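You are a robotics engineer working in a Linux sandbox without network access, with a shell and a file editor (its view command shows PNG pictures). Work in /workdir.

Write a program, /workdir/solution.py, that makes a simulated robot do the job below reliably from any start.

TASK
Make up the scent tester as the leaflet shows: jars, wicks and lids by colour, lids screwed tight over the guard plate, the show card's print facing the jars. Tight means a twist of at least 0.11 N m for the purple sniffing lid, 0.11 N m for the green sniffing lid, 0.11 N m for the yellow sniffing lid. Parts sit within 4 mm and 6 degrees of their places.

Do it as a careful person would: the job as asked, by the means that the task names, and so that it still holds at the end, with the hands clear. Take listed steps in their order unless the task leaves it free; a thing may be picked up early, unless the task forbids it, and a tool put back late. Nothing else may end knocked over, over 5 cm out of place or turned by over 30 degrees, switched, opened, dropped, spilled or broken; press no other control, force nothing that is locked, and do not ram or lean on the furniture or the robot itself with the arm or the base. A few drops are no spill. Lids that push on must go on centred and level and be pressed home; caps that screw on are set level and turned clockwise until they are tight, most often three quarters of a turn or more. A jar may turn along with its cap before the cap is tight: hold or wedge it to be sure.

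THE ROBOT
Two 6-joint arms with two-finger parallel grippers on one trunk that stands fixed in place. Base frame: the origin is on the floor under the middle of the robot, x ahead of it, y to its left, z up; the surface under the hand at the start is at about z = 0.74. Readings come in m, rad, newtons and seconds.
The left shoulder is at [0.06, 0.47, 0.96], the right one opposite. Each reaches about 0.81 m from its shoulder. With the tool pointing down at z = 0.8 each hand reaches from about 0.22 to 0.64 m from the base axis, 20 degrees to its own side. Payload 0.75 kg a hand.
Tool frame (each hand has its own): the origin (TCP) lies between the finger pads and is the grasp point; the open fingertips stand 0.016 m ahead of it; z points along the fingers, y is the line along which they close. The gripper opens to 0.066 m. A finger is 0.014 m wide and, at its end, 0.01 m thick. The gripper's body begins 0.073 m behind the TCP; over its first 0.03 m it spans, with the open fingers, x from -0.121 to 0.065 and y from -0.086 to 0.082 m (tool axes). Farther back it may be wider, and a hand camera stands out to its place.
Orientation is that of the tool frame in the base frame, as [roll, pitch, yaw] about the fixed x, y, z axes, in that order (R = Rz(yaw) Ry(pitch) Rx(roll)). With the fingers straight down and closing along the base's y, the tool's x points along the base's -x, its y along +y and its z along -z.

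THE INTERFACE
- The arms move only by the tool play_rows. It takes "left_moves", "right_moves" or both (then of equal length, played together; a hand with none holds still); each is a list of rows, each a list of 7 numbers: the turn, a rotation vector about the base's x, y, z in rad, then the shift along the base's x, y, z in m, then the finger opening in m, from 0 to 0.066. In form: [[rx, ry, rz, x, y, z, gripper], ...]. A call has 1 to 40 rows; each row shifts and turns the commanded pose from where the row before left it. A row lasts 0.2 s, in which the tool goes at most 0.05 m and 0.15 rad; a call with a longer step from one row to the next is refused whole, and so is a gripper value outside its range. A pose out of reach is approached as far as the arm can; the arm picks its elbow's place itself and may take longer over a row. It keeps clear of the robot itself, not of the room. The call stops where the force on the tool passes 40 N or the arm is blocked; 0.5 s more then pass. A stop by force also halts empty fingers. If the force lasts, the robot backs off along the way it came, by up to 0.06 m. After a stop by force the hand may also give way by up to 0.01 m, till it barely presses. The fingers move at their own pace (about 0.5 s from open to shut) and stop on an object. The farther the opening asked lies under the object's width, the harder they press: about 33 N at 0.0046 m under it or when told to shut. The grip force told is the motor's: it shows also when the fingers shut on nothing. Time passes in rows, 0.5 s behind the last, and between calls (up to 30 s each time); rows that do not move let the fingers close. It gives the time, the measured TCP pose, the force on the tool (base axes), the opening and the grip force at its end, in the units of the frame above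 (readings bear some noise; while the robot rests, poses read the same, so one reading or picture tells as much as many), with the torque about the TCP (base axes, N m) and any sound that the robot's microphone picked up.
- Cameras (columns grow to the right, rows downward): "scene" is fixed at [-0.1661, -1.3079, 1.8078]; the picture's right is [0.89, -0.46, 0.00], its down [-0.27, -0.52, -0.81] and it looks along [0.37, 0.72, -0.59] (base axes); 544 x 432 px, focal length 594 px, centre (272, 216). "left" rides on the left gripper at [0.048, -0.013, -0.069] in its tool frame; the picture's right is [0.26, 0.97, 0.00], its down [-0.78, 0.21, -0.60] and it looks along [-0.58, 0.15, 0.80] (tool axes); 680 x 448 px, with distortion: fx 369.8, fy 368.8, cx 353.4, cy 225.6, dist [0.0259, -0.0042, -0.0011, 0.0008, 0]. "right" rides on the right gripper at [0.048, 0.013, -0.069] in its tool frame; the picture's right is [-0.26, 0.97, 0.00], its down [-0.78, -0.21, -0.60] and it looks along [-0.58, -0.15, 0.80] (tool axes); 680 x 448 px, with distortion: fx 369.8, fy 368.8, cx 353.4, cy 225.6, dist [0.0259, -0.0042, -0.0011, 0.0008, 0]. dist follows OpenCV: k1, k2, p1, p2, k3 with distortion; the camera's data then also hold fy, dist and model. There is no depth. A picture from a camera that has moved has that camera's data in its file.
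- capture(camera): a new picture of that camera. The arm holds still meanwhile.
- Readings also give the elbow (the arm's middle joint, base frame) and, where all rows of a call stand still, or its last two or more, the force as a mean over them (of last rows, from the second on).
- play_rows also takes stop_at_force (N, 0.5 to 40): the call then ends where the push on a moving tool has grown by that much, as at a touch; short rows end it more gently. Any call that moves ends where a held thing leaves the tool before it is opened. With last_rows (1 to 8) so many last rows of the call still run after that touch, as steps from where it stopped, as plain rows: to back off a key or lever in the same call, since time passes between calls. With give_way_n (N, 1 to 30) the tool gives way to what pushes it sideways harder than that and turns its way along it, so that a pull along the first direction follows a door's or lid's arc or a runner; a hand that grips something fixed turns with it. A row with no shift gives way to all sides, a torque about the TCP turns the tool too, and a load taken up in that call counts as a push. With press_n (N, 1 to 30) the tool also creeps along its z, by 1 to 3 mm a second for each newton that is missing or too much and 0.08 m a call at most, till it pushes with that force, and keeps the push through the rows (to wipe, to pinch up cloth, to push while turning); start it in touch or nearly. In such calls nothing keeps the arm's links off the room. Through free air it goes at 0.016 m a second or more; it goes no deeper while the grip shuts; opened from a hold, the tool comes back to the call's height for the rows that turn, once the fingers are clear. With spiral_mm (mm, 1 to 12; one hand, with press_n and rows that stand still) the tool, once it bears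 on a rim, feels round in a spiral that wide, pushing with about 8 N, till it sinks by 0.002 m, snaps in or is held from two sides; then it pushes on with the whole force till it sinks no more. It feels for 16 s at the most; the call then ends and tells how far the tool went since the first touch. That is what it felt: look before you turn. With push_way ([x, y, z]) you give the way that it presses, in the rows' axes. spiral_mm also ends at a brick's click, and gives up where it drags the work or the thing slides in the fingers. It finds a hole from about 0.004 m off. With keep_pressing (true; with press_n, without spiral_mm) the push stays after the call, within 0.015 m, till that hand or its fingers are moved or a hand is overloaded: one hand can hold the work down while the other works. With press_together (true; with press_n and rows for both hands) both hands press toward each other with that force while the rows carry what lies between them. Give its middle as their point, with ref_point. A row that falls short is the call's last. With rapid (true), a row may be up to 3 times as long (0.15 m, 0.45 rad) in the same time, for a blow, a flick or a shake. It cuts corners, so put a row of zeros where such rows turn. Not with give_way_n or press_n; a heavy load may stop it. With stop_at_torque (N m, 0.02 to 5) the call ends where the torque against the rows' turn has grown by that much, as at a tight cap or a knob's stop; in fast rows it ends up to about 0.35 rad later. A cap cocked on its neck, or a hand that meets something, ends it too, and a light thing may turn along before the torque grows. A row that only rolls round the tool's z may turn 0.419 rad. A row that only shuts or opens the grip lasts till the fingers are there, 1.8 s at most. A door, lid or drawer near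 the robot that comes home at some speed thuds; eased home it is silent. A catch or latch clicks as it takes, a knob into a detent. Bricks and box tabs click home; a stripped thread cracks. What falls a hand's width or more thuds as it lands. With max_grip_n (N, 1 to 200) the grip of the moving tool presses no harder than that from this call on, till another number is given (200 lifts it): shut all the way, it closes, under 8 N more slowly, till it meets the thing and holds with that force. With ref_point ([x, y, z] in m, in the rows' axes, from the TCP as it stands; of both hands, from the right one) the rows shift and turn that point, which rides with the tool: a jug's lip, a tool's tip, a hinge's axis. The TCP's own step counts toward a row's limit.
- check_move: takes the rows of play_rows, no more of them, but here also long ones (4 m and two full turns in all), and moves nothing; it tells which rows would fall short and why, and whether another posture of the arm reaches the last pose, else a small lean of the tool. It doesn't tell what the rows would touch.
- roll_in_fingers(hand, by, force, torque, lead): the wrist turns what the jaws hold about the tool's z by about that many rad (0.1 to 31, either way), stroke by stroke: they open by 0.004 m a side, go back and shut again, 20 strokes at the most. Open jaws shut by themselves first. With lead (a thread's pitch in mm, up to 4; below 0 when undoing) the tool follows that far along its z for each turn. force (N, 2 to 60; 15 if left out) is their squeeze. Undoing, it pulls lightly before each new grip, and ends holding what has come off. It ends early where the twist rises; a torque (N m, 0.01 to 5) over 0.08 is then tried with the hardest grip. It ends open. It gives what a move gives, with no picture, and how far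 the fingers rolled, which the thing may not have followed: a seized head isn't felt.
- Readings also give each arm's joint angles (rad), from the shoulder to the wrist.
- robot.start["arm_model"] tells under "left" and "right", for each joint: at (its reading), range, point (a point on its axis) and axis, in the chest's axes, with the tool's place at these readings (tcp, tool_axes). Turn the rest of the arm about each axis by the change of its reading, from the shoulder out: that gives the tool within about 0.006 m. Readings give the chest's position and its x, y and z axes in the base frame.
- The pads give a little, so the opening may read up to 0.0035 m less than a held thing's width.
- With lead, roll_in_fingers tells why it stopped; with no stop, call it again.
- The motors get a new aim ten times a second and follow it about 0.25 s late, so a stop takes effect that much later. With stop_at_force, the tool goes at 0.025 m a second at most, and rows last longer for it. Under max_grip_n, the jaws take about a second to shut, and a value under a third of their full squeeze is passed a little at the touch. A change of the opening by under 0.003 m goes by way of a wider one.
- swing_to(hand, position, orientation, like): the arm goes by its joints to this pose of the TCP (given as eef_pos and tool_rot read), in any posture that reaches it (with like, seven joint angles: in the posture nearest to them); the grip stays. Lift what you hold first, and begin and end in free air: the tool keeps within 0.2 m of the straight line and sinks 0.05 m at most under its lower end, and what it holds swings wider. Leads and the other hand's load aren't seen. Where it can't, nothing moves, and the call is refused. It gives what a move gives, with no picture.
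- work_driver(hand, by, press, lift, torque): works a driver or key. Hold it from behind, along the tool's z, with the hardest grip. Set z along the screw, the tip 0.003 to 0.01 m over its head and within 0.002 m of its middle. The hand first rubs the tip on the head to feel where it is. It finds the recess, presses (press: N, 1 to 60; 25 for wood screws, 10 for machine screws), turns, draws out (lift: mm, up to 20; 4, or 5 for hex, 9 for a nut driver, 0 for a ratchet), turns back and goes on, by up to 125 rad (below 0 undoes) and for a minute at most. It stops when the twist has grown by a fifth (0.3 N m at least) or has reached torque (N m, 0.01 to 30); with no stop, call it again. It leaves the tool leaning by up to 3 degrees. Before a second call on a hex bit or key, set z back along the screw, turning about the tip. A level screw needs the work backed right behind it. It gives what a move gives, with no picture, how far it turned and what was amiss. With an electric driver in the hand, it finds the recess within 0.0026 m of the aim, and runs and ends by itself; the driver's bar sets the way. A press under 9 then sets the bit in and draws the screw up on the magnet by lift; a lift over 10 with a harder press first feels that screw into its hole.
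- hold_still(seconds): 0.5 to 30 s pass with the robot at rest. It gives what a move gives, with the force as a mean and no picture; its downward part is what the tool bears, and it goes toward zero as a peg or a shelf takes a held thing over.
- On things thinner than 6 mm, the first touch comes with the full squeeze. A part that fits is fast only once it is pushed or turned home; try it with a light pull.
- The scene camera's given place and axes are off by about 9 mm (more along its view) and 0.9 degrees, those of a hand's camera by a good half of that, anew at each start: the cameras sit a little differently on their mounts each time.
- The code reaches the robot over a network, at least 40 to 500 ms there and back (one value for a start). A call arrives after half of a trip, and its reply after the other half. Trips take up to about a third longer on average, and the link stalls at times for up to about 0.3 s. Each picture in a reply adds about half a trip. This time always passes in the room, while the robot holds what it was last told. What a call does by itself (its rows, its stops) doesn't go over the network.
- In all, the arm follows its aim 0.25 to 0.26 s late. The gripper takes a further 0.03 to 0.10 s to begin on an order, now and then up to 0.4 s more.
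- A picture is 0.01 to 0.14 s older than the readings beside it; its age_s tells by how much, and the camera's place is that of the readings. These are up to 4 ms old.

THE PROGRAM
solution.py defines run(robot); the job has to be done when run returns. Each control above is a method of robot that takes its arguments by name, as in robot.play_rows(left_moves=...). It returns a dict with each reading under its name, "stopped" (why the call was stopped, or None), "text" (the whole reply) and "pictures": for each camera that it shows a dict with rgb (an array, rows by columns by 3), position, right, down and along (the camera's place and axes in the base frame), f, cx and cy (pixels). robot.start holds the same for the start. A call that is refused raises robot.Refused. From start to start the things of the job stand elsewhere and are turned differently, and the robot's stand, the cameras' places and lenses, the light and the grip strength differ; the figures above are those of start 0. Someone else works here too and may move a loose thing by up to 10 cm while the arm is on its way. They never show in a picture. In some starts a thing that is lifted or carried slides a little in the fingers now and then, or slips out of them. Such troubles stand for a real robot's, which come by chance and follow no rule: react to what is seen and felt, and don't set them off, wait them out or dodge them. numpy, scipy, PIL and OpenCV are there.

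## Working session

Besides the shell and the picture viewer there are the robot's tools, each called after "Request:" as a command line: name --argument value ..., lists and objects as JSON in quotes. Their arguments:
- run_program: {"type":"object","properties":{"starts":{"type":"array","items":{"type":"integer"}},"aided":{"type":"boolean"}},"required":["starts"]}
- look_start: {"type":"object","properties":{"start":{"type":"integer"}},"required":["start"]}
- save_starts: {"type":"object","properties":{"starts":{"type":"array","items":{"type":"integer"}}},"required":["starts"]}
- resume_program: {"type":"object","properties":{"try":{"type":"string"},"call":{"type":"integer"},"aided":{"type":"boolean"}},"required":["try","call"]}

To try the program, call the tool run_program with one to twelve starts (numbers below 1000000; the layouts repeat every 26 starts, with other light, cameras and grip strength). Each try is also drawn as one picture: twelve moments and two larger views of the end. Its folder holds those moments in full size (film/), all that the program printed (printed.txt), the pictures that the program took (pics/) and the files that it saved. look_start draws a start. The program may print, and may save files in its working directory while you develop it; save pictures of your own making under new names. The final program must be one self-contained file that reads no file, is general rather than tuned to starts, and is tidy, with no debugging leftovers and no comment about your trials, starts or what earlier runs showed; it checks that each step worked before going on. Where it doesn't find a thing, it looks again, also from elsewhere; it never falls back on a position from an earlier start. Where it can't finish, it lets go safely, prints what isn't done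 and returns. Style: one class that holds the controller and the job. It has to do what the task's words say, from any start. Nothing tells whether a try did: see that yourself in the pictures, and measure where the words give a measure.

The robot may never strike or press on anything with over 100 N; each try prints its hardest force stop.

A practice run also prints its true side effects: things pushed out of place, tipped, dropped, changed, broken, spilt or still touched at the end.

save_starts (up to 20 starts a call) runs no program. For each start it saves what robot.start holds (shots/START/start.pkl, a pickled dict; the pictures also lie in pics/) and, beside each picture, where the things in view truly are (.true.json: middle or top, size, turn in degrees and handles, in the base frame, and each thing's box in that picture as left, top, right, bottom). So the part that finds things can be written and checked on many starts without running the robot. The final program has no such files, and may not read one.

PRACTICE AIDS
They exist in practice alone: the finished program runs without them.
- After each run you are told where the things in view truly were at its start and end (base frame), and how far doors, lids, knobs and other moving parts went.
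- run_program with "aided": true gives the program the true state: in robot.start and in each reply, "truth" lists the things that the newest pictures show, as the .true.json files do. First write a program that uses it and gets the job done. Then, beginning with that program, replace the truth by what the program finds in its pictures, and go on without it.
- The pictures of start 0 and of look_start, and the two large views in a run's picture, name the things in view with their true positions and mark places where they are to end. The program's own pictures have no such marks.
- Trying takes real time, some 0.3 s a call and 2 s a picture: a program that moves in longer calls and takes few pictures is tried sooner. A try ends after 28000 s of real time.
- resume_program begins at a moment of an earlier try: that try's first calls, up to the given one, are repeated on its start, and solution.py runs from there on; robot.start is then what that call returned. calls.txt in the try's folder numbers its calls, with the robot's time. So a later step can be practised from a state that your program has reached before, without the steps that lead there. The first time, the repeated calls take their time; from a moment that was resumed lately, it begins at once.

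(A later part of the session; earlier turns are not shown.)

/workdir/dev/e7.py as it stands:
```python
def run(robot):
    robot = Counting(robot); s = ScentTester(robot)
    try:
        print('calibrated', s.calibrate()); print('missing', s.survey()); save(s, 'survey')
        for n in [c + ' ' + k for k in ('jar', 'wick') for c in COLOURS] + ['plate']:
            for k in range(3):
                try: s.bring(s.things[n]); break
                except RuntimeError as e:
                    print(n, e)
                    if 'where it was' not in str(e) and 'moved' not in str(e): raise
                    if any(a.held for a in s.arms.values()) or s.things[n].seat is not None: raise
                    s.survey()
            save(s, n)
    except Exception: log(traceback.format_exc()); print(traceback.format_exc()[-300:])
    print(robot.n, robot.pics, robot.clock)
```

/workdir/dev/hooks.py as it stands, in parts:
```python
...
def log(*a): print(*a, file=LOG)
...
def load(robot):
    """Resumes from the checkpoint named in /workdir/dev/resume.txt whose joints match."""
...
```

View /tmp/o.png

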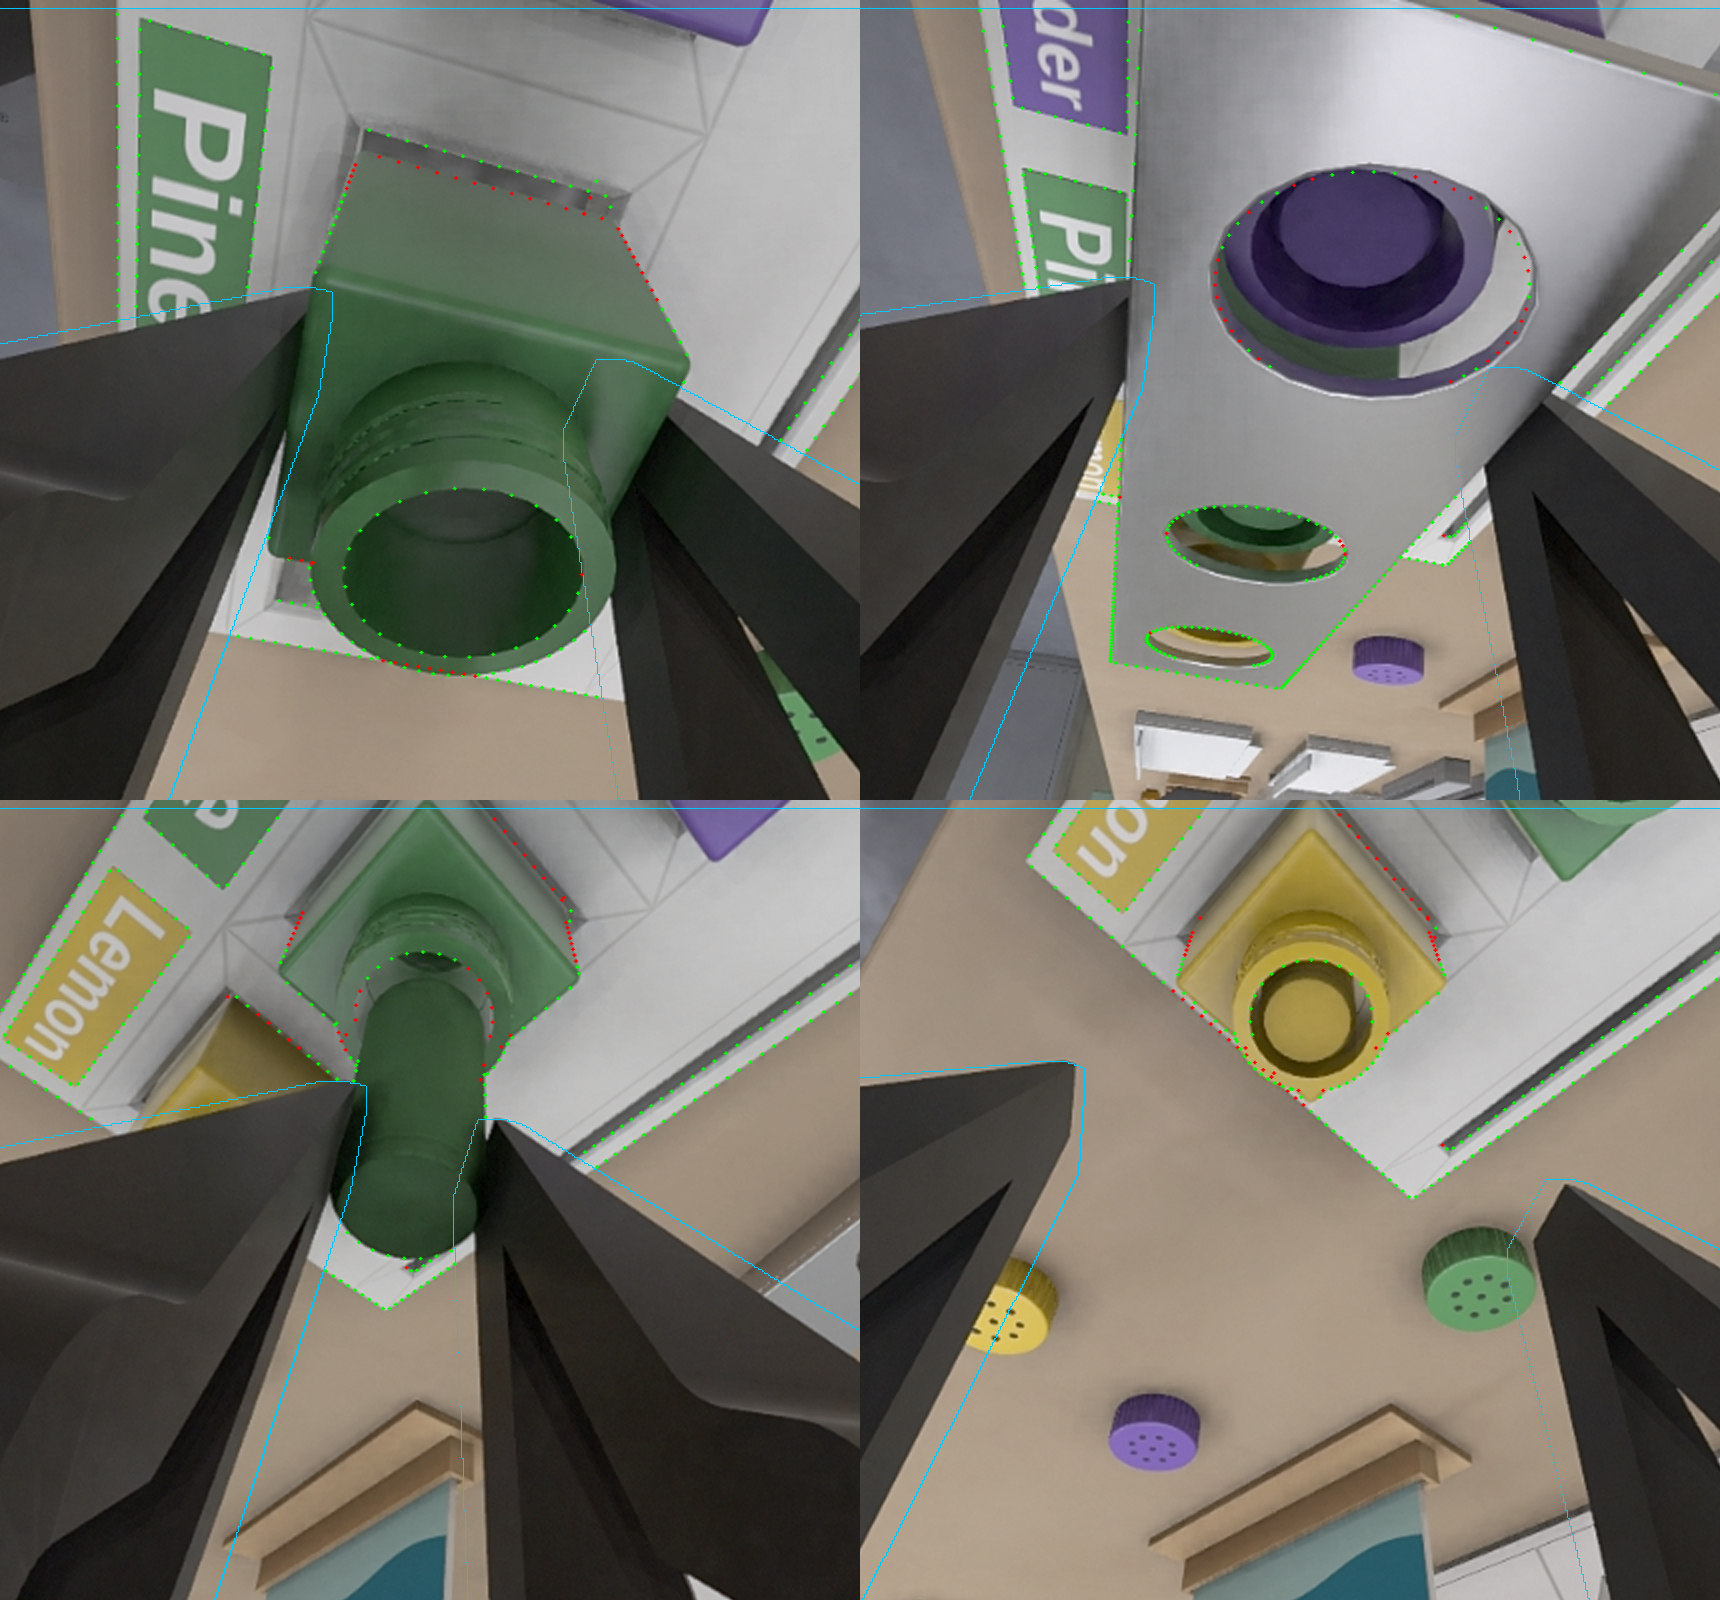

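```bash
cd /workdir/dev; cat > t_n.py <<'E'
import pickle,glob,numpy as np
np.set_printoptions(linewidth=200,formatter={'float':lambda v:'%6.2f'%v})
R=[r for f in glob.glob('/workdir/runs/009_*/log.pkl') for r in pickle.load(open(f,'rb'))]
for k in (0,1):
  for i in range(-1,8):
    E=np.array([np.r_[r[5]*1e3,r[4]*57.3] for r in R if r[2]==i and r[1]%2==k]); print(k,i,len(E),'rms',np.sqrt((E**2).mean(0)),'mean',E.mean(0)[:3],'med',np.median(abs(E),0)[:3])
E
python3 t_n.py; cat fr3.py | head -30
```

```text
0 -1 32 rms [  1.77   1.58   3.38   0.58   0.55   0.52] mean [  0.06  -0.01   1.47] med [  1.21   0.94   2.00]
0 0 32 rms [  1.11   0.61   2.69   0.22   0.47   0.22] mean [  0.03  -0.08  -0.02] med [  0.59   0.42   1.15]
0 1 32 rms [  0.91   0.58   1.69   0.15   0.32   0.16] mean [  0.15  -0.03  -0.18] med [  0.66   0.48   0.75]
0 2 32 rms [  0.93   0.65   1.52   0.15   0.30   0.16] mean [  0.48   0.04   0.55] med [  0.55   0.52   1.05]
0 3 32 rms [  1.01   0.62   1.74   0.16   0.30   0.16] mean [  0.31   0.03   0.03] med [  0.62   0.40   1.15]
0 4 32 rms [  1.34   0.45   1.72   0.15   0.31   0.13] mean [ -0.39   0.01  -0.08] med [  0.77   0.31   0.85]
0 5 32 rms [  0.83   0.49   1.62   0.16   0.30   0.15] mean [  0.38   0.08   0.97] med [  0.77   0.34   1.35]
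0 6 32 rms [  0.90   0.55   1.57   0.15   0.23   0.17] mean [ -0.07   0.01  -0.57] med [  0.44   0.41   0.70]
0 7 32 rms [  1.12   0.53   1.19   0.15   0.34   0.15] mean [  0.68  -0.09   0.47] med [  0.78   0.33   0.75]
1 -1 16 rms [  1.98   1.44   2.88   0.37   0.59   0.35] mean [ -0.67  -0.45   0.87] med [  1.14   0.77   2.25]
1 0 16 rms [  1.07   1.30   1.21   0.15   0.37   0.32] mean [ -0.21   0.37  -0.18] med [  0.93   0.95   0.85]
1 1 16 rms [  0.96   0.57   1.55   0.13   0.41   0.18] mean [  0.11   0.23  -0.08] med [  0.58   0.46   0.75]
1 2 16 rms [  1.08   0.50   0.80   0.14   0.25   0.18] mean [  0.86  -0.06   0.49] med [  0.85   0.29   0.50]
1 3 16 rms [  0.56   0.51   1.00   0.12   0.20   0.22] mean [  0.01  -0.29   0.07] med [  0.24   0.25   0.65]
1 4 16 rms [  0.61   0.60   0.94   0.15   0.21   0.12] mean [ -0.38   0.11  -0.19] med [  0.46   0.43   0.65]
1 5 16 rms [  0.82   0.47   1.23   0.16   0.35   0.14] mean [  0.61   0.03   0.63] med [  0.62   0.36   1.10]
1 6 16 rms [  0.70   0.49   1.27   0.14   0.24   0.13] mean [ -0.48  -0.08  -0.70] med [  0.56   0.20   1.05]
1 7 16 rms [  0.73   0.37   0.97   0.09   0.25   0.16] mean [  0.03   0.07  -0.13] med [  0.39   0.26   0.85]
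from fr0 import *
W=400; im=np.full((2*W,3*W,3),255,np.uint8)
for j in range(6):
    ox,oy=(j%3)*W+W//2,(j//3)*W+W//2; sc=4 if j else 8
    for k in range(-40,41,10):
        cv2.line(im,(ox+k*4,oy-190),(ox+k*4,oy+190),(220,220,220) if k else (0,0,0)); cv2.line(im,(ox-190,oy+k*4),(ox+190,oy+k*4),(220,220,220) if k else (0,0,0))
    for run in ('006_start5','006_start6','006_start7'):
      for h in SH:
        D=data(run,h); idx=[i for i,d in enumerate(D) if d[0]=='big']+[len(D)]
        for a,b in zip(idx,idx[1:]):
            S=D[a:b]; C=1e3*np.array([d[1] for d in S]); Q=1e3*np.array([d[2] for d in S]); E=(Q-C)[:,j]; c=(np.percentile(E,90)+np.percentile(E,10))/2
            for i in range(1,len(S)):
                if S[i][0]!='small': continue
                x=Q[i-1,j]-C[i,j]-c; y=E[i]-c
                if abs(x*sc)<195: cv2.circle(im,(int(ox+x*sc),int(oy-y*sc)),2,(0,0,255) if C[:,2].mean()<850 else (200,0,0),-1)
cv2.imwrite('/tmp/fr3.png',im)
```

```bash
cd /workdir/dev; ls -la . src; wc -l src/*.py hooks.py e7.py; cat build.py; cat src/a_geom.py
```

```text
.:
total 220644
drwxr-xr-x 4 agent agent      4096 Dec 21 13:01 .
drwxr-xr-x 7 agent agent      4096 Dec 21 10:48 ..
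-rw-r--r-- 1 agent agent      1966 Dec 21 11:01 ba0.py
-rw-r--r-- 1 agent agent       248 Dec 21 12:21 build.py
-rw-r--r-- 1 agent agent      2136 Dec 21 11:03 cal0.py
-rw-r--r-- 1 agent agent 225732430 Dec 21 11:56 cal009.pkl
-rw-r--r-- 1 agent agent      1745 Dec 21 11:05 cal1.py
-rw-r--r-- 1 agent agent      2203 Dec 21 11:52 cal2.py
-rw-r--r-- 1 agent agent      1226 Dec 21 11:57 carve.py
-rw-r--r-- 1 agent agent      1372 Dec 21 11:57 carve2.py
-rw-r--r-- 1 agent agent      1766 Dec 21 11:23 col0.py
-rw-r--r-- 1 agent agent      2318 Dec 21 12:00 col1.py
-rw-r--r-- 1 agent agent      1345 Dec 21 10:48 e1.py
-rw-r--r-- 1 agent agent      1510 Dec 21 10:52 e2.py
-rw-r--r-- 1 agent agent      1371 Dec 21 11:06 e3.py
-rw-r--r-- 1 agent agent       919 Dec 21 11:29 e4.py
-rw-r--r-- 1 agent agent      1253 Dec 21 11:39 e5.py
-rw-r--r-- 1 agent agent      3790 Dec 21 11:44 e6.py
-rw-r--r-- 1 agent agent       779 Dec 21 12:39 e7.py
-rw-r--r-- 1 agent agent       431 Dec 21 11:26 fg0.py
-rw-r--r-- 1 agent agent      1656 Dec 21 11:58 fg1.py
-rw-r--r-- 1 agent agent      5174 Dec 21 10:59 fit0.py
-rw-r--r-- 1 agent agent      1579 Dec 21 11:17 fr0.py
-rw-r--r-- 1 agent agent       353 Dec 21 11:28 fr1.py
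-rw-r--r-- 1 agent agent       490 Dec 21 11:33 fr2.py
-rw-r--r-- 1 agent agent       963 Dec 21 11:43 fr3.py
-rw-r--r-- 1 agent agent      4988 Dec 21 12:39 hooks.py
-rw-r--r-- 1 agent agent       937 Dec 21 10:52 kin.py
-rw-r--r-- 1 agent agent       206 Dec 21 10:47 lay.py
-rw-r--r-- 1 agent agent       750 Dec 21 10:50 mont.py
drwxr-xr-x 3 agent agent      4096 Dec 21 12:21 old
-rw-r--r-- 1 agent agent      2916 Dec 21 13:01 rv.py
drwxr-xr-x 2 agent agent      4096 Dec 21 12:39 src
-rw-r--r-- 1 agent agent      1082 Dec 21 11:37 t_base.py
-rw-r--r-- 1 agent agent       491 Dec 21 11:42 t_c.py
-rw-r--r-- 1 agent agent       859 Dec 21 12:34 t_card.py
-rw-r--r-- 1 agent agent      1620 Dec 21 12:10 t_dim.py
-rw-r--r-- 1 agent agent       670 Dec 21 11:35 t_kin.py
-rw-r--r-- 1 agent agent       654 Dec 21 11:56 t_m.py
-rw-r--r-- 1 agent agent       416 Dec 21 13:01 t_n.py
-rw-r--r-- 1 agent agent      2444 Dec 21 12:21 t_plan.py
-rw-r--r-- 1 agent agent      1535 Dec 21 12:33 t_plate.py
-rw-r--r-- 1 agent agent      2725 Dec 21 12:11 t_vis.py
-rw-r--r-- 1 agent agent       595 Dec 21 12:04 t_vis1.py
-rw-r--r-- 1 agent agent      1048 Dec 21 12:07 t_vis2.py
-rw-r--r-- 1 agent agent       915 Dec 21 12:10 t_vis3.py
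-rw-r--r-- 1 agent agent      1068 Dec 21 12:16 t_vis4.py
-rw-r--r-- 1 agent agent       954 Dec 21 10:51 vis0.py
-rw-r--r-- 1 agent agent      1923 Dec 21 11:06 xlib.py

src:
total 88
drwxr-xr-x 2 agent agent  4096 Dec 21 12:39 .
drwxr-xr-x 4 agent agent  4096 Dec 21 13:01 ..
-rw-r--r-- 1 agent agent  6008 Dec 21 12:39 a_geom.py
-rw-r--r-- 1 agent agent 13463 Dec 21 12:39 b_shapes.py
-rw-r--r-- 1 agent agent  4785 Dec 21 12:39 c_pictures.py
-rw-r--r-- 1 agent agent  7427 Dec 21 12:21 d_arms.py
-rw-r--r-- 1 agent agent 13938 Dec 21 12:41 e_seeing.py
-rw-r--r-- 1 agent agent  5401 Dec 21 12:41 f_calib.py
-rw-r--r-- 1 agent agent  5550 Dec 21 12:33 g_plan.py
-rw-r--r-- 1 agent agent  6296 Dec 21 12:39 h_handle.py
  152 src/a_geom.py
  254 src/b_shapes.py
   89 src/c_pictures.py
  143 src/d_arms.py
  230 src/e_seeing.py
   96 src/f_calib.py
   96 src/g_plan.py
  129 src/h_handle.py
   64 hooks.py
   15 e7.py
 1268 total
import glob,sys
def source(): return ''.join(open(f).read() for f in sorted(glob.glob('/workdir/dev/src/[a-z]_*.py')))
if __name__=='__main__':
    open('/workdir/solution.py','w').write(source()+''.join('\n'+open(f).read() for f in sys.argv[1:]))
"""Makes up the scent tester: jars, wicks, guard plate, lids and show card.

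Both arms first calibrate themselves on the tester base. Every part is then found, picked,
measured in the fingers, set in its place and checked by the two hand cameras.
Lengths are in metres, angles in radians, poses are 4 x 4 matrices in the base frame.
"""
from functools import partial
from itertools import product
from types import SimpleNamespace as Record

import cv2
import numpy as np
from scipy.ndimage import gaussian_filter1d
from scipy.spatial import ConvexHull, cKDTree
from scipy.spatial.transform import Rotation

MM = 0.001
DEG = np.pi / 180
TABLE = 0.74
HANDS = ("left", "right")
OTHER = {"left": "right", "right": "left"}
OPEN = 0.066
BACK_OFF = 0.05     # the straight way of the tool to a thing and from it
DETOUR = 2.0        # the cost of setting a thing down on its way
UP = np.array([0.0, 0.0, 1.0])
inv = np.linalg.inv
norm = np.linalg.norm


# ---------------------------------------------------------------- poses

def shift(x=0.0, y=0.0, z=0.0):
    """Translation; like turn, it takes arrays and then gives a stack of poses."""
    xyz = np.stack(np.broadcast_arrays(x, y, z), -1)
    pose = np.tile(np.eye(4), xyz.shape[:-1] + (1, 1))
    pose[..., :3, 3] = xyz
    return pose


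def turn(axis, angle):
    i, j = {"x": (1, 2), "y": (2, 0), "z": (0, 1)}[axis]
    pose = np.tile(np.eye(4), np.shape(angle) + (1, 1))
    pose[..., i, i] = pose[..., j, j] = np.cos(angle)
    pose[..., j, i] = np.sin(angle)
    pose[..., i, j] = -np.sin(angle)
    return pose


def motion(step):
    """Pose from a rotation vector and a translation."""
    pose = shift(*np.moveaxis(step[..., 3:], -1, 0))
    pose[..., :3, :3] = Rotation.from_rotvec(step[..., :3].reshape(-1, 3)).as_matrix().reshape(*step.shape[:-1], 3, 3)
    return pose


def as_step(pose):
    vector = Rotation.from_matrix(pose[..., :3, :3].reshape(-1, 3, 3)).as_rotvec().reshape(*pose.shape[:-2], 3)
    return np.concatenate([vector, pose[..., :3, 3]], -1)


def difference(goal, pose):
    """Turn and shift, in base axes, that lead from pose to goal."""
    step = as_step(goal @ inv(pose))
    step[..., 3:] = goal[..., :3, 3] - pose[..., :3, 3]
    return step


def apply(pose, points):
    return np.asarray(points) @ np.swapaxes(pose[..., :3, :3], -1, -2) + pose[..., None, :3, 3]


def heading(pose):
    return np.arctan2(pose[1, 0], pose[0, 0])


def grid(*axes):
    return [a.ravel() for a in np.meshgrid(*axes, indexing="ij")]


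def pointing_down(azimuth, tilt):
    """Tool orientation with the camera looking along azimuth and the fingers tilted that way."""
    return turn("z", azimuth) @ turn("y", np.pi - np.asarray(tilt))


def backed_off(tool, distance=BACK_OFF):
    """The tool drawn back from its work, half along its fingers and half upward."""
    way = UP - tool[..., :3, 2]
    return shift(*np.moveaxis(distance * way / norm(way, axis=-1, keepdims=True), -1, 0)) @ tool


# ---------------------------------------------------------------- the arms

SIDE = {"left": 1.0, "right": -1.0}
UPPER_ARM, ELBOW_BEND = np.hypot(0.3, 0.06), np.arctan2(0.06, 0.3)
FOREARM, HAND_LENGTH = 0.3, 0.1997
JOINT_LOW = np.array([-2.0, -1.6, ELBOW_BEND + 0.38, -2.0, 0.25, -2.9])
JOINT_HIGH = np.array([2.0, 1.15, 2.7, 2.0, 2.1, 2.9])
JOINT_SAG = np.array([-7, 5, 12, 18, 5, -12]) * 1e-3      # mean of reading minus aim
JOINT_PLAY = np.array([3, 20, 8, 4, 6, 6]) * 1e-3         # friction's share of it, either way
JOINT_EASE = np.array([1.2, 1.5, 3, 5, 5.5, 5.5]) * 1e-3  # smaller moves need less lead
JOINT_STILL = np.array([1.2, 3, 3, 2, 1, 4]) * 1e-3       # moves too small to be worth making
JOINT_STRIDE = np.array([8, 6, 10, 12, 15, 20]) * 1e-3    # the size of an easy correction
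CALIBRATION_SPREAD = np.array([0.01] * 3 + [0.005] * 3 + [0.04] * 6 + [0.02] * 3 + [0.007] * 3)
SIGHTING_NOISE = np.array([0.002] * 3 + [0.0003] * 3)


def shoulder(hand):
    return shift(0.06, 0.47 * SIDE[hand], 0.96)


def forward(hand, joints):
    """Tool pose relative to the shoulder."""
    q, s = np.moveaxis(joints, -1, 0), -SIDE[hand]
    return (turn("z", s * q[0]) @ turn("y", q[1] + ELBOW_BEND) @ shift(z=UPPER_ARM)
            @ turn("y", q[2] - ELBOW_BEND) @ shift(z=FOREARM) @ turn("z", s * q[3])
            @ turn("y", q[4]) @ turn("z", s * q[5]) @ shift(z=HAND_LENGTH))


def inverse(hand, pose):
    """Joints for a tool pose relative to the shoulder; out of reach, the elbow comes out straight."""
    s = -SIDE[hand]
    x, y, z = np.moveaxis(pose[..., :3, 3] - HAND_LENGTH * pose[..., :3, 2], -1, 0)
    cosine = (x * x + y * y + z * z - UPPER_ARM ** 2 - FOREARM ** 2) / (2 * UPPER_ARM * FOREARM)
    elbow, waist = np.arccos(np.clip(cosine, -1, 1)), np.arctan2(y, x)
    lean = np.arctan2(np.hypot(x, y), z) - np.arctan2(FOREARM * np.sin(elbow), UPPER_ARM + FOREARM * np.cos(elbow))
    wrist = turn("y", -lean - elbow) @ turn("z", -waist) @ pose
    return np.stack([s * waist, lean - ELBOW_BEND, elbow + ELBOW_BEND,
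                     s * np.arctan2(wrist[..., 1, 2], wrist[..., 0, 2]), np.arccos(np.clip(wrist[..., 2, 2], -1, 1)),
                     s * np.arctan2(wrist[..., 2, 1], -wrist[..., 2, 0])], -1)


def aimed(mount, orientation, target, distance):
    """Tool pose in which the camera sees a target at a distance, just clear of the fingertips."""
    sight = mount @ turn("x", 0.2) @ shift(z=distance)
    return shift(*target) @ shift(*np.moveaxis(-(orientation @ sight)[..., :3, 3], -1, 0)) @ orientation


def joint_margin(joints):
    return np.minimum(joints - JOINT_LOW, JOINT_HIGH - joints).min(-1)


def read_tool(reply, hand):
    pose = shift(*reply[hand + "_eef_pos"])
    pose[:3, :3] = Rotation.from_euler("xyz", reply[hand + "_tool_rot"]).as_matrix()
    return pose


def read_camera(picture):
    pose = shift(*picture["position"])
    axes = np.array([picture["right"], picture["down"], picture["along"]]).T
    pose[:3, :3] = Rotation.from_matrix(axes).as_matrix()
    return pose
```

```bash
cd /workdir/dev; cat src/b_shapes.py src/c_pictures.py
```

```text
# ---------------------------------------------------------------- shapes (sizes in mm, origin under the middle)

COLOURS = ("purple", "green", "yellow")
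POCKET_X = dict(zip(COLOURS, (-66, 0, 66)))
POCKET_Y, POCKET_FLOOR, BASE_TOP = -10, 11.7, 28
SLOT_Y, SLOT_FLOOR = 58, 12
JAR_SHOULDER, JAR_TOP, JAR_FLOOR = 43, 60.8, 15
CARD_IN_HOLDER = 6
ROUND = 24      # the symmetry that stands for a round thing


def ring(half_x, half_y, z, corner=0.0, middle=(0, 0)):
    """Counter-clockwise corners of a rounded rectangle."""
    arc = np.linspace(0, np.pi / 2, 8 if corner > 5 else 3 if corner else 1)
    points = [(middle[0] + sx * (half_x - corner) + corner * np.cos(a + k * np.pi / 2),
               middle[1] + sy * (half_y - corner) + corner * np.sin(a + k * np.pi / 2), z)
              for k, (sx, sy) in enumerate([(1, 1), (-1, 1), (-1, -1), (1, -1)]) for a in arc]
    return np.array(points) * MM


def block(half_x, half_y, low, high, corner=0.0, bevel=0.0, place=np.eye(4)):
    """An upright rounded box or cylinder, with its corners and bounding planes."""
    inner = max(corner - bevel, 0.0)
    corners = apply(place, np.vstack([ring(half_x, half_y, z, corner) for z in (low + bevel, high - bevel)]
                                     + [ring(half_x - bevel, half_y - bevel, z, inner) for z in (low, high)]))
    corners = np.unique(corners.round(7), axis=0)
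    hull = ConvexHull(corners)
    return Record(corners=corners, hull=hull, planes=np.unique(hull.equations.round(5), axis=0), corner=corner * MM,
                  frame=inv(place @ shift(z=(low + high) / 2 * MM)), half=np.array([half_x, half_y, (high - low) / 2]) * MM)


def edge(start, end, inward, front, back, colour, piece=0):
    """Samples of an edge that shows to an eye before the plane front and behind the plane back.

    Its colour, or else the brighter side, lies inward."""
    length = norm(end - start)
    count = int(length / 0.003) + 1 if length > 0.0015 else 0
    return [(start + (end - start) * (k + 0.5) / count, (end - start) / length, inward, front, back, colour, piece)
            for k in range(count)]


def outline(pieces, colour):
    samples = []
    for index, piece in enumerate(pieces):
        hull = piece.hull
        for face, (corners, neighbours) in enumerate(zip(hull.simplices, hull.neighbors)):
            for k, other in enumerate(neighbours):
                front, back = hull.equations[[face, other], :3]
                if front @ back < 0.9999:
                    samples += edge(*hull.points[np.delete(corners, k)], -front - back, front, back, colour, index)
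    return samples


def border(points, colour, inside=True, slopes=(-9, 9), piece=0):
    """Edges of a level ring; each shows while the eye lies outward of it by a slope within slopes."""
    samples = []
    for start, end in zip(points, np.roll(points, -1, 0)):
        outward = np.cross(end - start, UP) / max(norm(end - start), 1e-9)
        samples += edge(start, end, -outward if inside else outward,
                        outward - slopes[0] * UP, outward - slopes[1] * UP, colour, piece)
    return samples


def probes(colour, weight, xs, ys, zs):
    """Points that should (weight above 0) or should not show a colour."""
    return colour, weight, np.stack(grid(xs, ys, zs), -1) * MM


def filling(pieces, colour):
    """Probes just under the surface of a plainly coloured thing."""
    points = []
    for piece in pieces:
        half, corner = piece.half / MM - 2, max(piece.corner / MM - 2, 0)
        points += [apply(inv(piece.frame), ring(*half[:2], z, corner)[::4 if corner > 5 else 1]) for z in (-half[2], 0, half[2])]
    return [(colour, 1.0, np.vstack(points))]


def shape(pieces, edges=(), fill=(), symmetry=1, cell=8, face=None):
    """symmetry: how many turns about z look alike; cell: the step of a coarse search; face: the printed side."""
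    names = ("point", "tangent", "inward", "front", "back", "colour", "piece")
    edges = Record(**{name: np.array(column) for name, column in zip(names, zip(*edges))})
    corners = np.vstack([piece.corners for piece in pieces])
    return Record(pieces=pieces, edges=edges, fill=fill, symmetry=symmetry, cell=cell * MM, face=face, corners=corners,
                  alike=turn("z", np.arange(symmetry) * 2 * np.pi / symmetry))


def base_shape():
    rim = ring(99, 65, BASE_TOP)
    edges = border(rim, "pale", slopes=(-9, 0)) + border(ring(98.5, 64.5, BASE_TOP), "bright", slopes=(0.3, 9))
    edges += border(ring(82, 3.05, BASE_TOP, middle=(0, SLOT_Y)), "bright", False, (0.9, 9))
    edges += border(ring(81, 2, 26.4, middle=(0, SLOT_Y)), "bright", False, (-9, 0.3))
    fill = [probes("pale", 1.5, (-90, -33, 33, 90), (-35, 5, 45), [BASE_TOP]),
            probes("pale", -0.4, (-70, 0, 70), (-95, 95), [14]), probes("pale", -0.4, (-125, 125), (-40, 0, 40), [14])]
    for colour, x in POCKET_X.items():
        middle = (x, POCKET_Y)
        edges += border(ring(27, 9, BASE_TOP, middle=(x, -53)), colour)
        edges += border(ring(22.5, 22.5, BASE_TOP, middle=middle), "bright", False, (1.2, 9))
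        edges += border(ring(20.6, 20.6, 25.8, middle=middle), "bright", False, (0.05, 0.6))
        edges += border(ring(20.6, 20.6, 25.8, middle=middle), "bright", False, (-9, -0.25))
        edges += border(ring(20.6, 20.6, POCKET_FLOOR, middle=middle), "bright", True, (-2, -0.25))
        fill.append(probes(colour, 1.0, (x - 21, x - 7, x + 7, x + 21), (-57, -49), [BASE_TOP]))
    return shape([block(99, 65, 0, BASE_TOP)], edges, fill)


def jar_shape(colour):
    pieces = [block(20, 20, 0, JAR_SHOULDER, 1.6, 0.5), block(14.7, 14.7, JAR_SHOULDER, JAR_TOP, 14.7, 0.3)]
    bore = border(ring(11.4, 11.4, JAR_TOP, 11.4), "bright", False, piece=1)
    return shape(pieces, outline(pieces, colour) + bore, filling(pieces, colour), 4, 7)


def round_shape(colour, radius, height, bevel):
    pieces = [block(radius, radius, 0, height, radius, bevel)]
    return shape(pieces, outline(pieces, colour), filling(pieces, colour), ROUND, 4)


def plate_shape():
    edges = border(ring(95, 24.5, 14), "plain")
    for x in POCKET_X.values():
        edges += border(ring(16, 16, 14, 16, (x, 0)), "plain", False)
    fill = [probes("grey", 1.0, (-89, -42, -24, 24, 42, 89), (-18, 0, 18), [14]),
            probes("grey", -0.5, (-70, -62, -4, 4, 62, 70), (-4, 4), [14]),
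            probes("grey", -0.3, (-80, -40, 0, 40, 80), (-32, 32), [14]), probes("grey", -0.2, (-103, 103), (-12, 12), [14])]
    return shape([block(95, 24.5, 0, 14)], edges, fill, 2)


def card_shape():
    """The print faces -y."""
    edges = []
    for side, colour in ((-1, "teal"), (1, "plain")):
        corners = np.array([(-80, 0, 0), (80, 0, 0), (80, 0, 110), (-80, 0, 110)]) * MM + (0, side * 1.5 * MM, 0)
        normal = np.array([0.0, side, 0.0])
        for start, end in zip(corners, np.roll(corners, -1, 0)):
            edges += edge(start, end, (0, side * 1.5 * MM, 55 * MM) - (start + end) / 2, normal, -normal, colour)
    fill = [probes("teal", 1.0, (-75, -40, 0, 40, 75), [0], (25, 50, 105)),
            probes("teal", -0.3, (-87, 87), [0], (30, 65, 100)), probes("teal", -0.3, (-60, 0, 60), [0], (10, 117))]
    return shape([block(80, 1.5, 0, 110)], edges, fill, face=np.array([0, -1.0, 0]))


def leaflet_shape():
    """A board that leans back, toward +y, from its foot."""
    lean = turn("x", -30 * DEG)
    along = (-205, -195, -180, -100, 0, 100, 180, 195, 205)
    colour, weight, face = probes("pale", 1.0, along, [0], (8, 16, 26))
    fill = [(colour, weight, apply(lean, face)), probes("table", 1.0, along, (-6, -14), [0]),
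            probes("table", 0.3, (-218, 218), (-6, 3), [0])]
    pieces = [block(210, 1.5, 0, 305, place=lean)]
    return shape(pieces, outline(pieces, "plain"), fill)


def neighbour_shape():
    """The room that the next work place takes up, toward +y: its goods and its own leaflet."""
    return shape([block(300, 200, 0, 65, place=shift(y=0.2)),
                  block(1.5, 200, 0, 305, place=shift(0.18, 0.25) @ turn("y", 30 * DEG))])


# Cuts through a finger: z, half width, inner and outer face beyond half the opening.
FINGER = [(17, 6, 0.3, 2.7), (-41, 22, 5, 24), (-47, 28, 5, 24.5), (-52, 30, 6, 25), (-72, 24, 7, 25)]
# Boxes of the gripper's body as x, y and z ranges: rail, camera, spare camera, its stalk, wrist.
BODY = [(-38, 30, -78, 78, -108, -72), (28, 65, -26, 26, -96, -68), (-121, -76, -33, 33, -138, -94),
        (-76, -25, -20, 20, -138, -112), (-34, 30, -36, 36, -225, -108)]


def finger_corners(opening):
    cuts = [[np.array([(sx * width, side * (opening / 2 / MM + y), z) for sx in (-1, 1) for y in faces]) * MM
             for z, width, *faces in FINGER] for side in (-1, 1)]
    return [np.vstack(pair) for finger in cuts for pair in zip(finger, finger[1:])]


def body_corners():
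    return [np.stack(grid(box[0:2], box[2:4], box[4:6]), -1) * MM for box in BODY]


def hand_points(opening):
    """Points all over the hand, each with the room that it needs beyond its own place."""
    cuts = [[np.interp(-z, [-cut[0] for cut in FINGER], column) for column in zip(*FINGER)]
            for z in (17, 8, -3, -15, -28, -41, -52, -70)]
    points = [(sx * width, side * (opening / 2 / MM + y), z, max(0, -z / 20))
              for z, width, *faces in cuts for y in faces for sx in (-1, 0, 1) for side in (-1, 1)]
    for box in BODY:
        axes = [np.linspace(low, high, int((high - low) / 26) + 2) for low, high in zip(box[::2], box[1::2])]
        points += list(zip(*grid(*axes, [6])))
    return np.array(points) * MM


def clearance(points, pose, pieces):
    """Distance of points from a thing, below 0 inside it."""
    distance = np.inf
    for piece in pieces:
        local = abs(apply(piece.frame @ inv(pose), points)) - piece.half
        flat = local[..., :2] + piece.corner
        side = norm(np.maximum(flat, 0), axis=-1) + np.minimum(flat.max(-1), 0) - piece.corner
        outside = np.hypot(np.maximum(side, 0), np.maximum(local[..., 2], 0))
        distance = np.minimum(distance, outside + np.minimum(np.maximum(side, local[..., 2]), 0))
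    return distance


def pierces(eye, points, piece, limit):
    """Which rays from the eye, followed up to limit times the way to their points, cut a piece."""
    start = piece.planes[:, :3] @ eye + piece.planes[:, 3] + 0.0003
    closing = (eye - points) @ piece.planes[:, :3].T
    cut = start / np.where(abs(closing) < 1e-9, 1e-9, closing)
    enter = np.where(closing > -1e-9, cut, 0).max(1)
    return np.maximum(enter, 0) < np.where(closing <= -1e-9, cut, limit).min(1, initial=limit)


# ---------------------------------------------------------------- the things and the ways to hold them

PINCH = 11 * MM     # how far ahead of the TCP the pads bear
TILTS = np.arange(-30, 53, 7.5) * DEG


def grasps(form, xs, y, z, azimuths, width, opening, cost=0.0, skews=(0,), stiffness=5):
    """Tool poses, in a thing's frame, that pinch it at a place.

    Grasps of one family are the same but for the thing's symmetry, or for a skew of the fingers
    that the thing gives in to when it is lifted."""
    copy, x, azimuth, tilt, skew = grid(range(form.symmetry), xs, azimuths, TILTS, skews)
    lift = 3 * abs(np.sin(tilt)) + (opening / 2 - 4) * abs(np.sin(skew * DEG)) * (z < 12)
    place = form.alike[copy] @ shift(x * MM, y * MM, z * MM) @ turn("z", azimuth * DEG)
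    hand = pointing_down(0, tilt) @ shift(z=-PINCH)
    return dict(pick=shift(z=lift * MM) @ place @ turn("x", skew * DEG) @ hand, held=shift(z=lift * MM) @ place @ hand,
                family=np.c_[x, 0 * x + y, 0 * x + z, azimuth, tilt], square=skew == 0,
                cost=cost + (tilt / 0.55) ** 2 + (x / 60) ** 2 + (skew / stiffness) ** 2,
                width=np.full(len(x), width * MM), opening=np.full(len(x), opening * MM))


def make_things():
    things = {}

    def add(name, colour, form, *holds, guide=0):
        """guide: how far a thing goes down from where it first meets its place."""
        sets = [grasps(form, *hold) for hold in holds]
        table = Record(**{key: np.concatenate([one[key] for one in sets]) for key in sets[0]}) if sets else None
        if sets:
            table.family = np.unique(table.family, axis=0, return_inverse=True)[1].ravel()
        things[name] = Record(name=name, kind=name.split()[-1], colour=colour, shape=form, grasps=table, guide=guide * MM,
                              pose=None, seat=None)
    add("base", "pale", base_shape())
    add("leaflet", "pale", leaflet_shape())
    add("holder", "wood", shape([block(90, 30, 0, 6), block(86, 9, 6, 24)]))
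    for hand in HANDS:
        add(hand + " neighbour", "any", neighbour_shape())
    for colour in COLOURS:
        add(colour + " jar", colour, jar_shape(colour), ([0], 0, 29, [0], 40, 54),
            ([0], 0, 52, range(0, 90, 15), 29.4, 46, 2.5), guide=BASE_TOP - POCKET_FLOOR)
        add(colour + " wick", colour, round_shape(colour, 9.5, 42.4, 1), ([0], 0, 37, [0], 19, 36), guide=28)
        add(colour + " lid", colour, round_shape(colour, 19.3, 15.8, 0.3), ([0], 0, 9, [0], 39, 54), guide=8)
    add("plate", "grey", plate_shape(), (range(-45, 46, 15), 0, 9.5, [0], 49, 64),
        ((-66, 0, 66), 20.2, 9, (0, 180), 8.5, 19, 1.0, range(-30, 31, 5), 25), guide=JAR_TOP - JAR_SHOULDER)
    add("card", "teal", card_shape(), (range(-60, 61, 20), 0, 94, (0, 180), 3, 24, 0.0, range(-12, 13, 3)),
        guide=BASE_TOP - SLOT_FLOOR)
    return things


# ---------------------------------------------------------------- pictures

# Hue range, saturation range and the width in pixels of print or glare that is closed over.
PALETTE = {"purple": (235, 300, 0.22, 1, 7), "green": (80, 145, 0.2, 1, 7), "yellow": (38, 65, 0.42, 1, 7),
           "teal": (148, 205, 0.14, 1, 13), "table": (15, 42, 0.17, 0.42, 1),
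           "grey": (0, 360, 0, 0.15, 1), "pale": (0, 360, 0, 0.17, 7)}

# How far a fit may turn and shift a thing, about and along its x, y and z.
UNCALIBRATED = np.array([0.06, 0.06, 0.1, 0.01, 0.01, 0.015])
ON_TABLE = np.array([0.002, 0.002, 0.3, 0.01, 0.01, 0.0003])
IN_HOLDER = np.array([0.03, 0.002, 0.1, 0.005, 0.005, 0.0005])
NEAR = np.array([0.005, 0.005, 0.1, 0.004, 0.004, 0.001])
SEATED = np.array([0.01, 0.01, 0.02, 0.0005, 0.0005, 0.0003])
RELEASED = np.array([0.08, 0.08, 0.08, 0.003, 0.003, 0.004])
IN_FINGERS = np.array([0.02, 0.1, 0.02, 0.003, 0.001, 0.003])


def project(view, points):
    """Pixels of points given in the camera's frame."""
    depth = np.maximum(points[..., 2], 0.005)
    u, v = np.clip(points[..., 0] / depth, -4, 4), np.clip(points[..., 1] / depth, -4, 4)
    k1, k2, p1, p2 = view.distortion[:4]
    r2 = np.minimum(u * u + v * v, 2.0)
    radial = 1 + k1 * r2 + k2 * r2 * r2
    return np.stack([u * radial + 2 * p1 * u * v + p2 * (r2 + 2 * u * u),
                     v * radial + p1 * (r2 + 2 * v * v) + 2 * p2 * u * v], -1) * view.focal + view.centre


def pixels_of(view, pose, points):
    return project(view, apply(inv(view.camera) @ pose, points))


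def sample(image, pixels, order=cv2.INTER_LINEAR):
    """The image at pixels of any array shape, 0 outside it."""
    flat = pixels.reshape(-1, 2).astype(np.float32)
    padded = np.vstack([flat, np.zeros((-len(flat) % 512 + 512, 2), np.float32)]).reshape(-1, 512, 2)
    values = cv2.remap(image, padded, None, order)
    return values.reshape(-1, *image.shape[2:])[:len(flat)].reshape(*pixels.shape[:-1], *image.shape[2:])


def silhouette(view, solids, margin=0):
    """Mask of convex solids, each given as a pose and its corners."""
    mask = np.zeros(view.rgb.shape[:2], np.uint8)
    for pose, corners in solids:
        points = apply(inv(view.camera) @ pose, corners)
        if points[:, 2].max() > 0.01:
            cv2.fillConvexPoly(mask, cv2.convexHull(project(view, points).round().astype(np.int32)), 1)
    return cv2.dilate(mask, np.ones((2 * margin + 1,) * 2)) > 0


def colour_maps(rgb):
    hue, saturation, value = cv2.split(cv2.cvtColor(cv2.GaussianBlur(rgb, (0, 0), 0.8), cv2.COLOR_RGB2HSV))
    maps = {}
    for name, (hue_low, hue_high, low, high, gap) in PALETTE.items():
        mask = (hue >= hue_low) & (hue <= hue_high) & (saturation >= low) & (saturation <= high)
        mask &= value > {"pale": 75, "grey": 45}.get(name, 12)
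        mask = cv2.morphologyEx(mask.astype(np.uint8), cv2.MORPH_OPEN, np.ones((3, 3)))
        maps[name] = cv2.morphologyEx(mask * np.uint8(255), cv2.MORPH_CLOSE, np.ones((gap, gap)))
    return maps


def trace_edges(view, points, tangents, inwards, colours, reach):
    """Looks across each predicted edge sample (camera frame) for the edge itself.

    Gives the found pixel, the inward normal in the picture and whether an edge was found."""
    pixels = project(view, points)
    along = project(view, points + 1e-4 * tangents) - pixels
    along /= norm(along, axis=1, keepdims=True) + 1e-12
    normals = along[:, ::-1] * (1, -1)
    normals *= np.sign(((project(view, points + 1e-4 * inwards) - pixels) * normals).sum(1, keepdims=True))
    steps = np.arange(-reach - 3, reach + 3.1, 0.5)
    line = pixels[:, None] + steps[:, None] * normals[:, None]
    profile = sum(sample(view.rgb, line + k * along[:, None], cv2.INTER_CUBIC) for k in (-1.2, 0, 1.2)) / 3
    slope = 2 * gaussian_filter1d(profile, 1.6, axis=1, order=1)
    strength = norm(slope, axis=2)
    fitting = np.where((colours == "bright")[:, None], slope.sum(2) > 0, 1.0)
    for colour in set(colours) & set(view.maps):
        rows = colours == colour
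        shown = sample(view.maps[colour], line[rows]) / 255
        fitting[rows] = np.roll(shown, -5, 1) - np.roll(shown, 5, 1)
    peaks = (strength >= np.roll(strength, 1, 1)) & (strength > np.roll(strength, -1, 1)) & (strength > 2.5)
    merit = peaks * (abs(steps) <= reach) * (fitting > 0.4) * np.sqrt(strength) * np.exp(-(steps / reach) ** 2)
    best, rows = merit.argmax(1).clip(1, len(steps) - 2), np.arange(len(points))
    before, top, after = (strength[rows, best + k] for k in (-1, 0, 1))
    offset = steps[best] + 0.25 * (before - after) / np.minimum(before - 2 * top + after, -1e-6)
    found = pixels + offset[:, None] * normals
    return found, normals, (merit[rows, best] > 0) & (sample(view.open, found) > 0.9)
```

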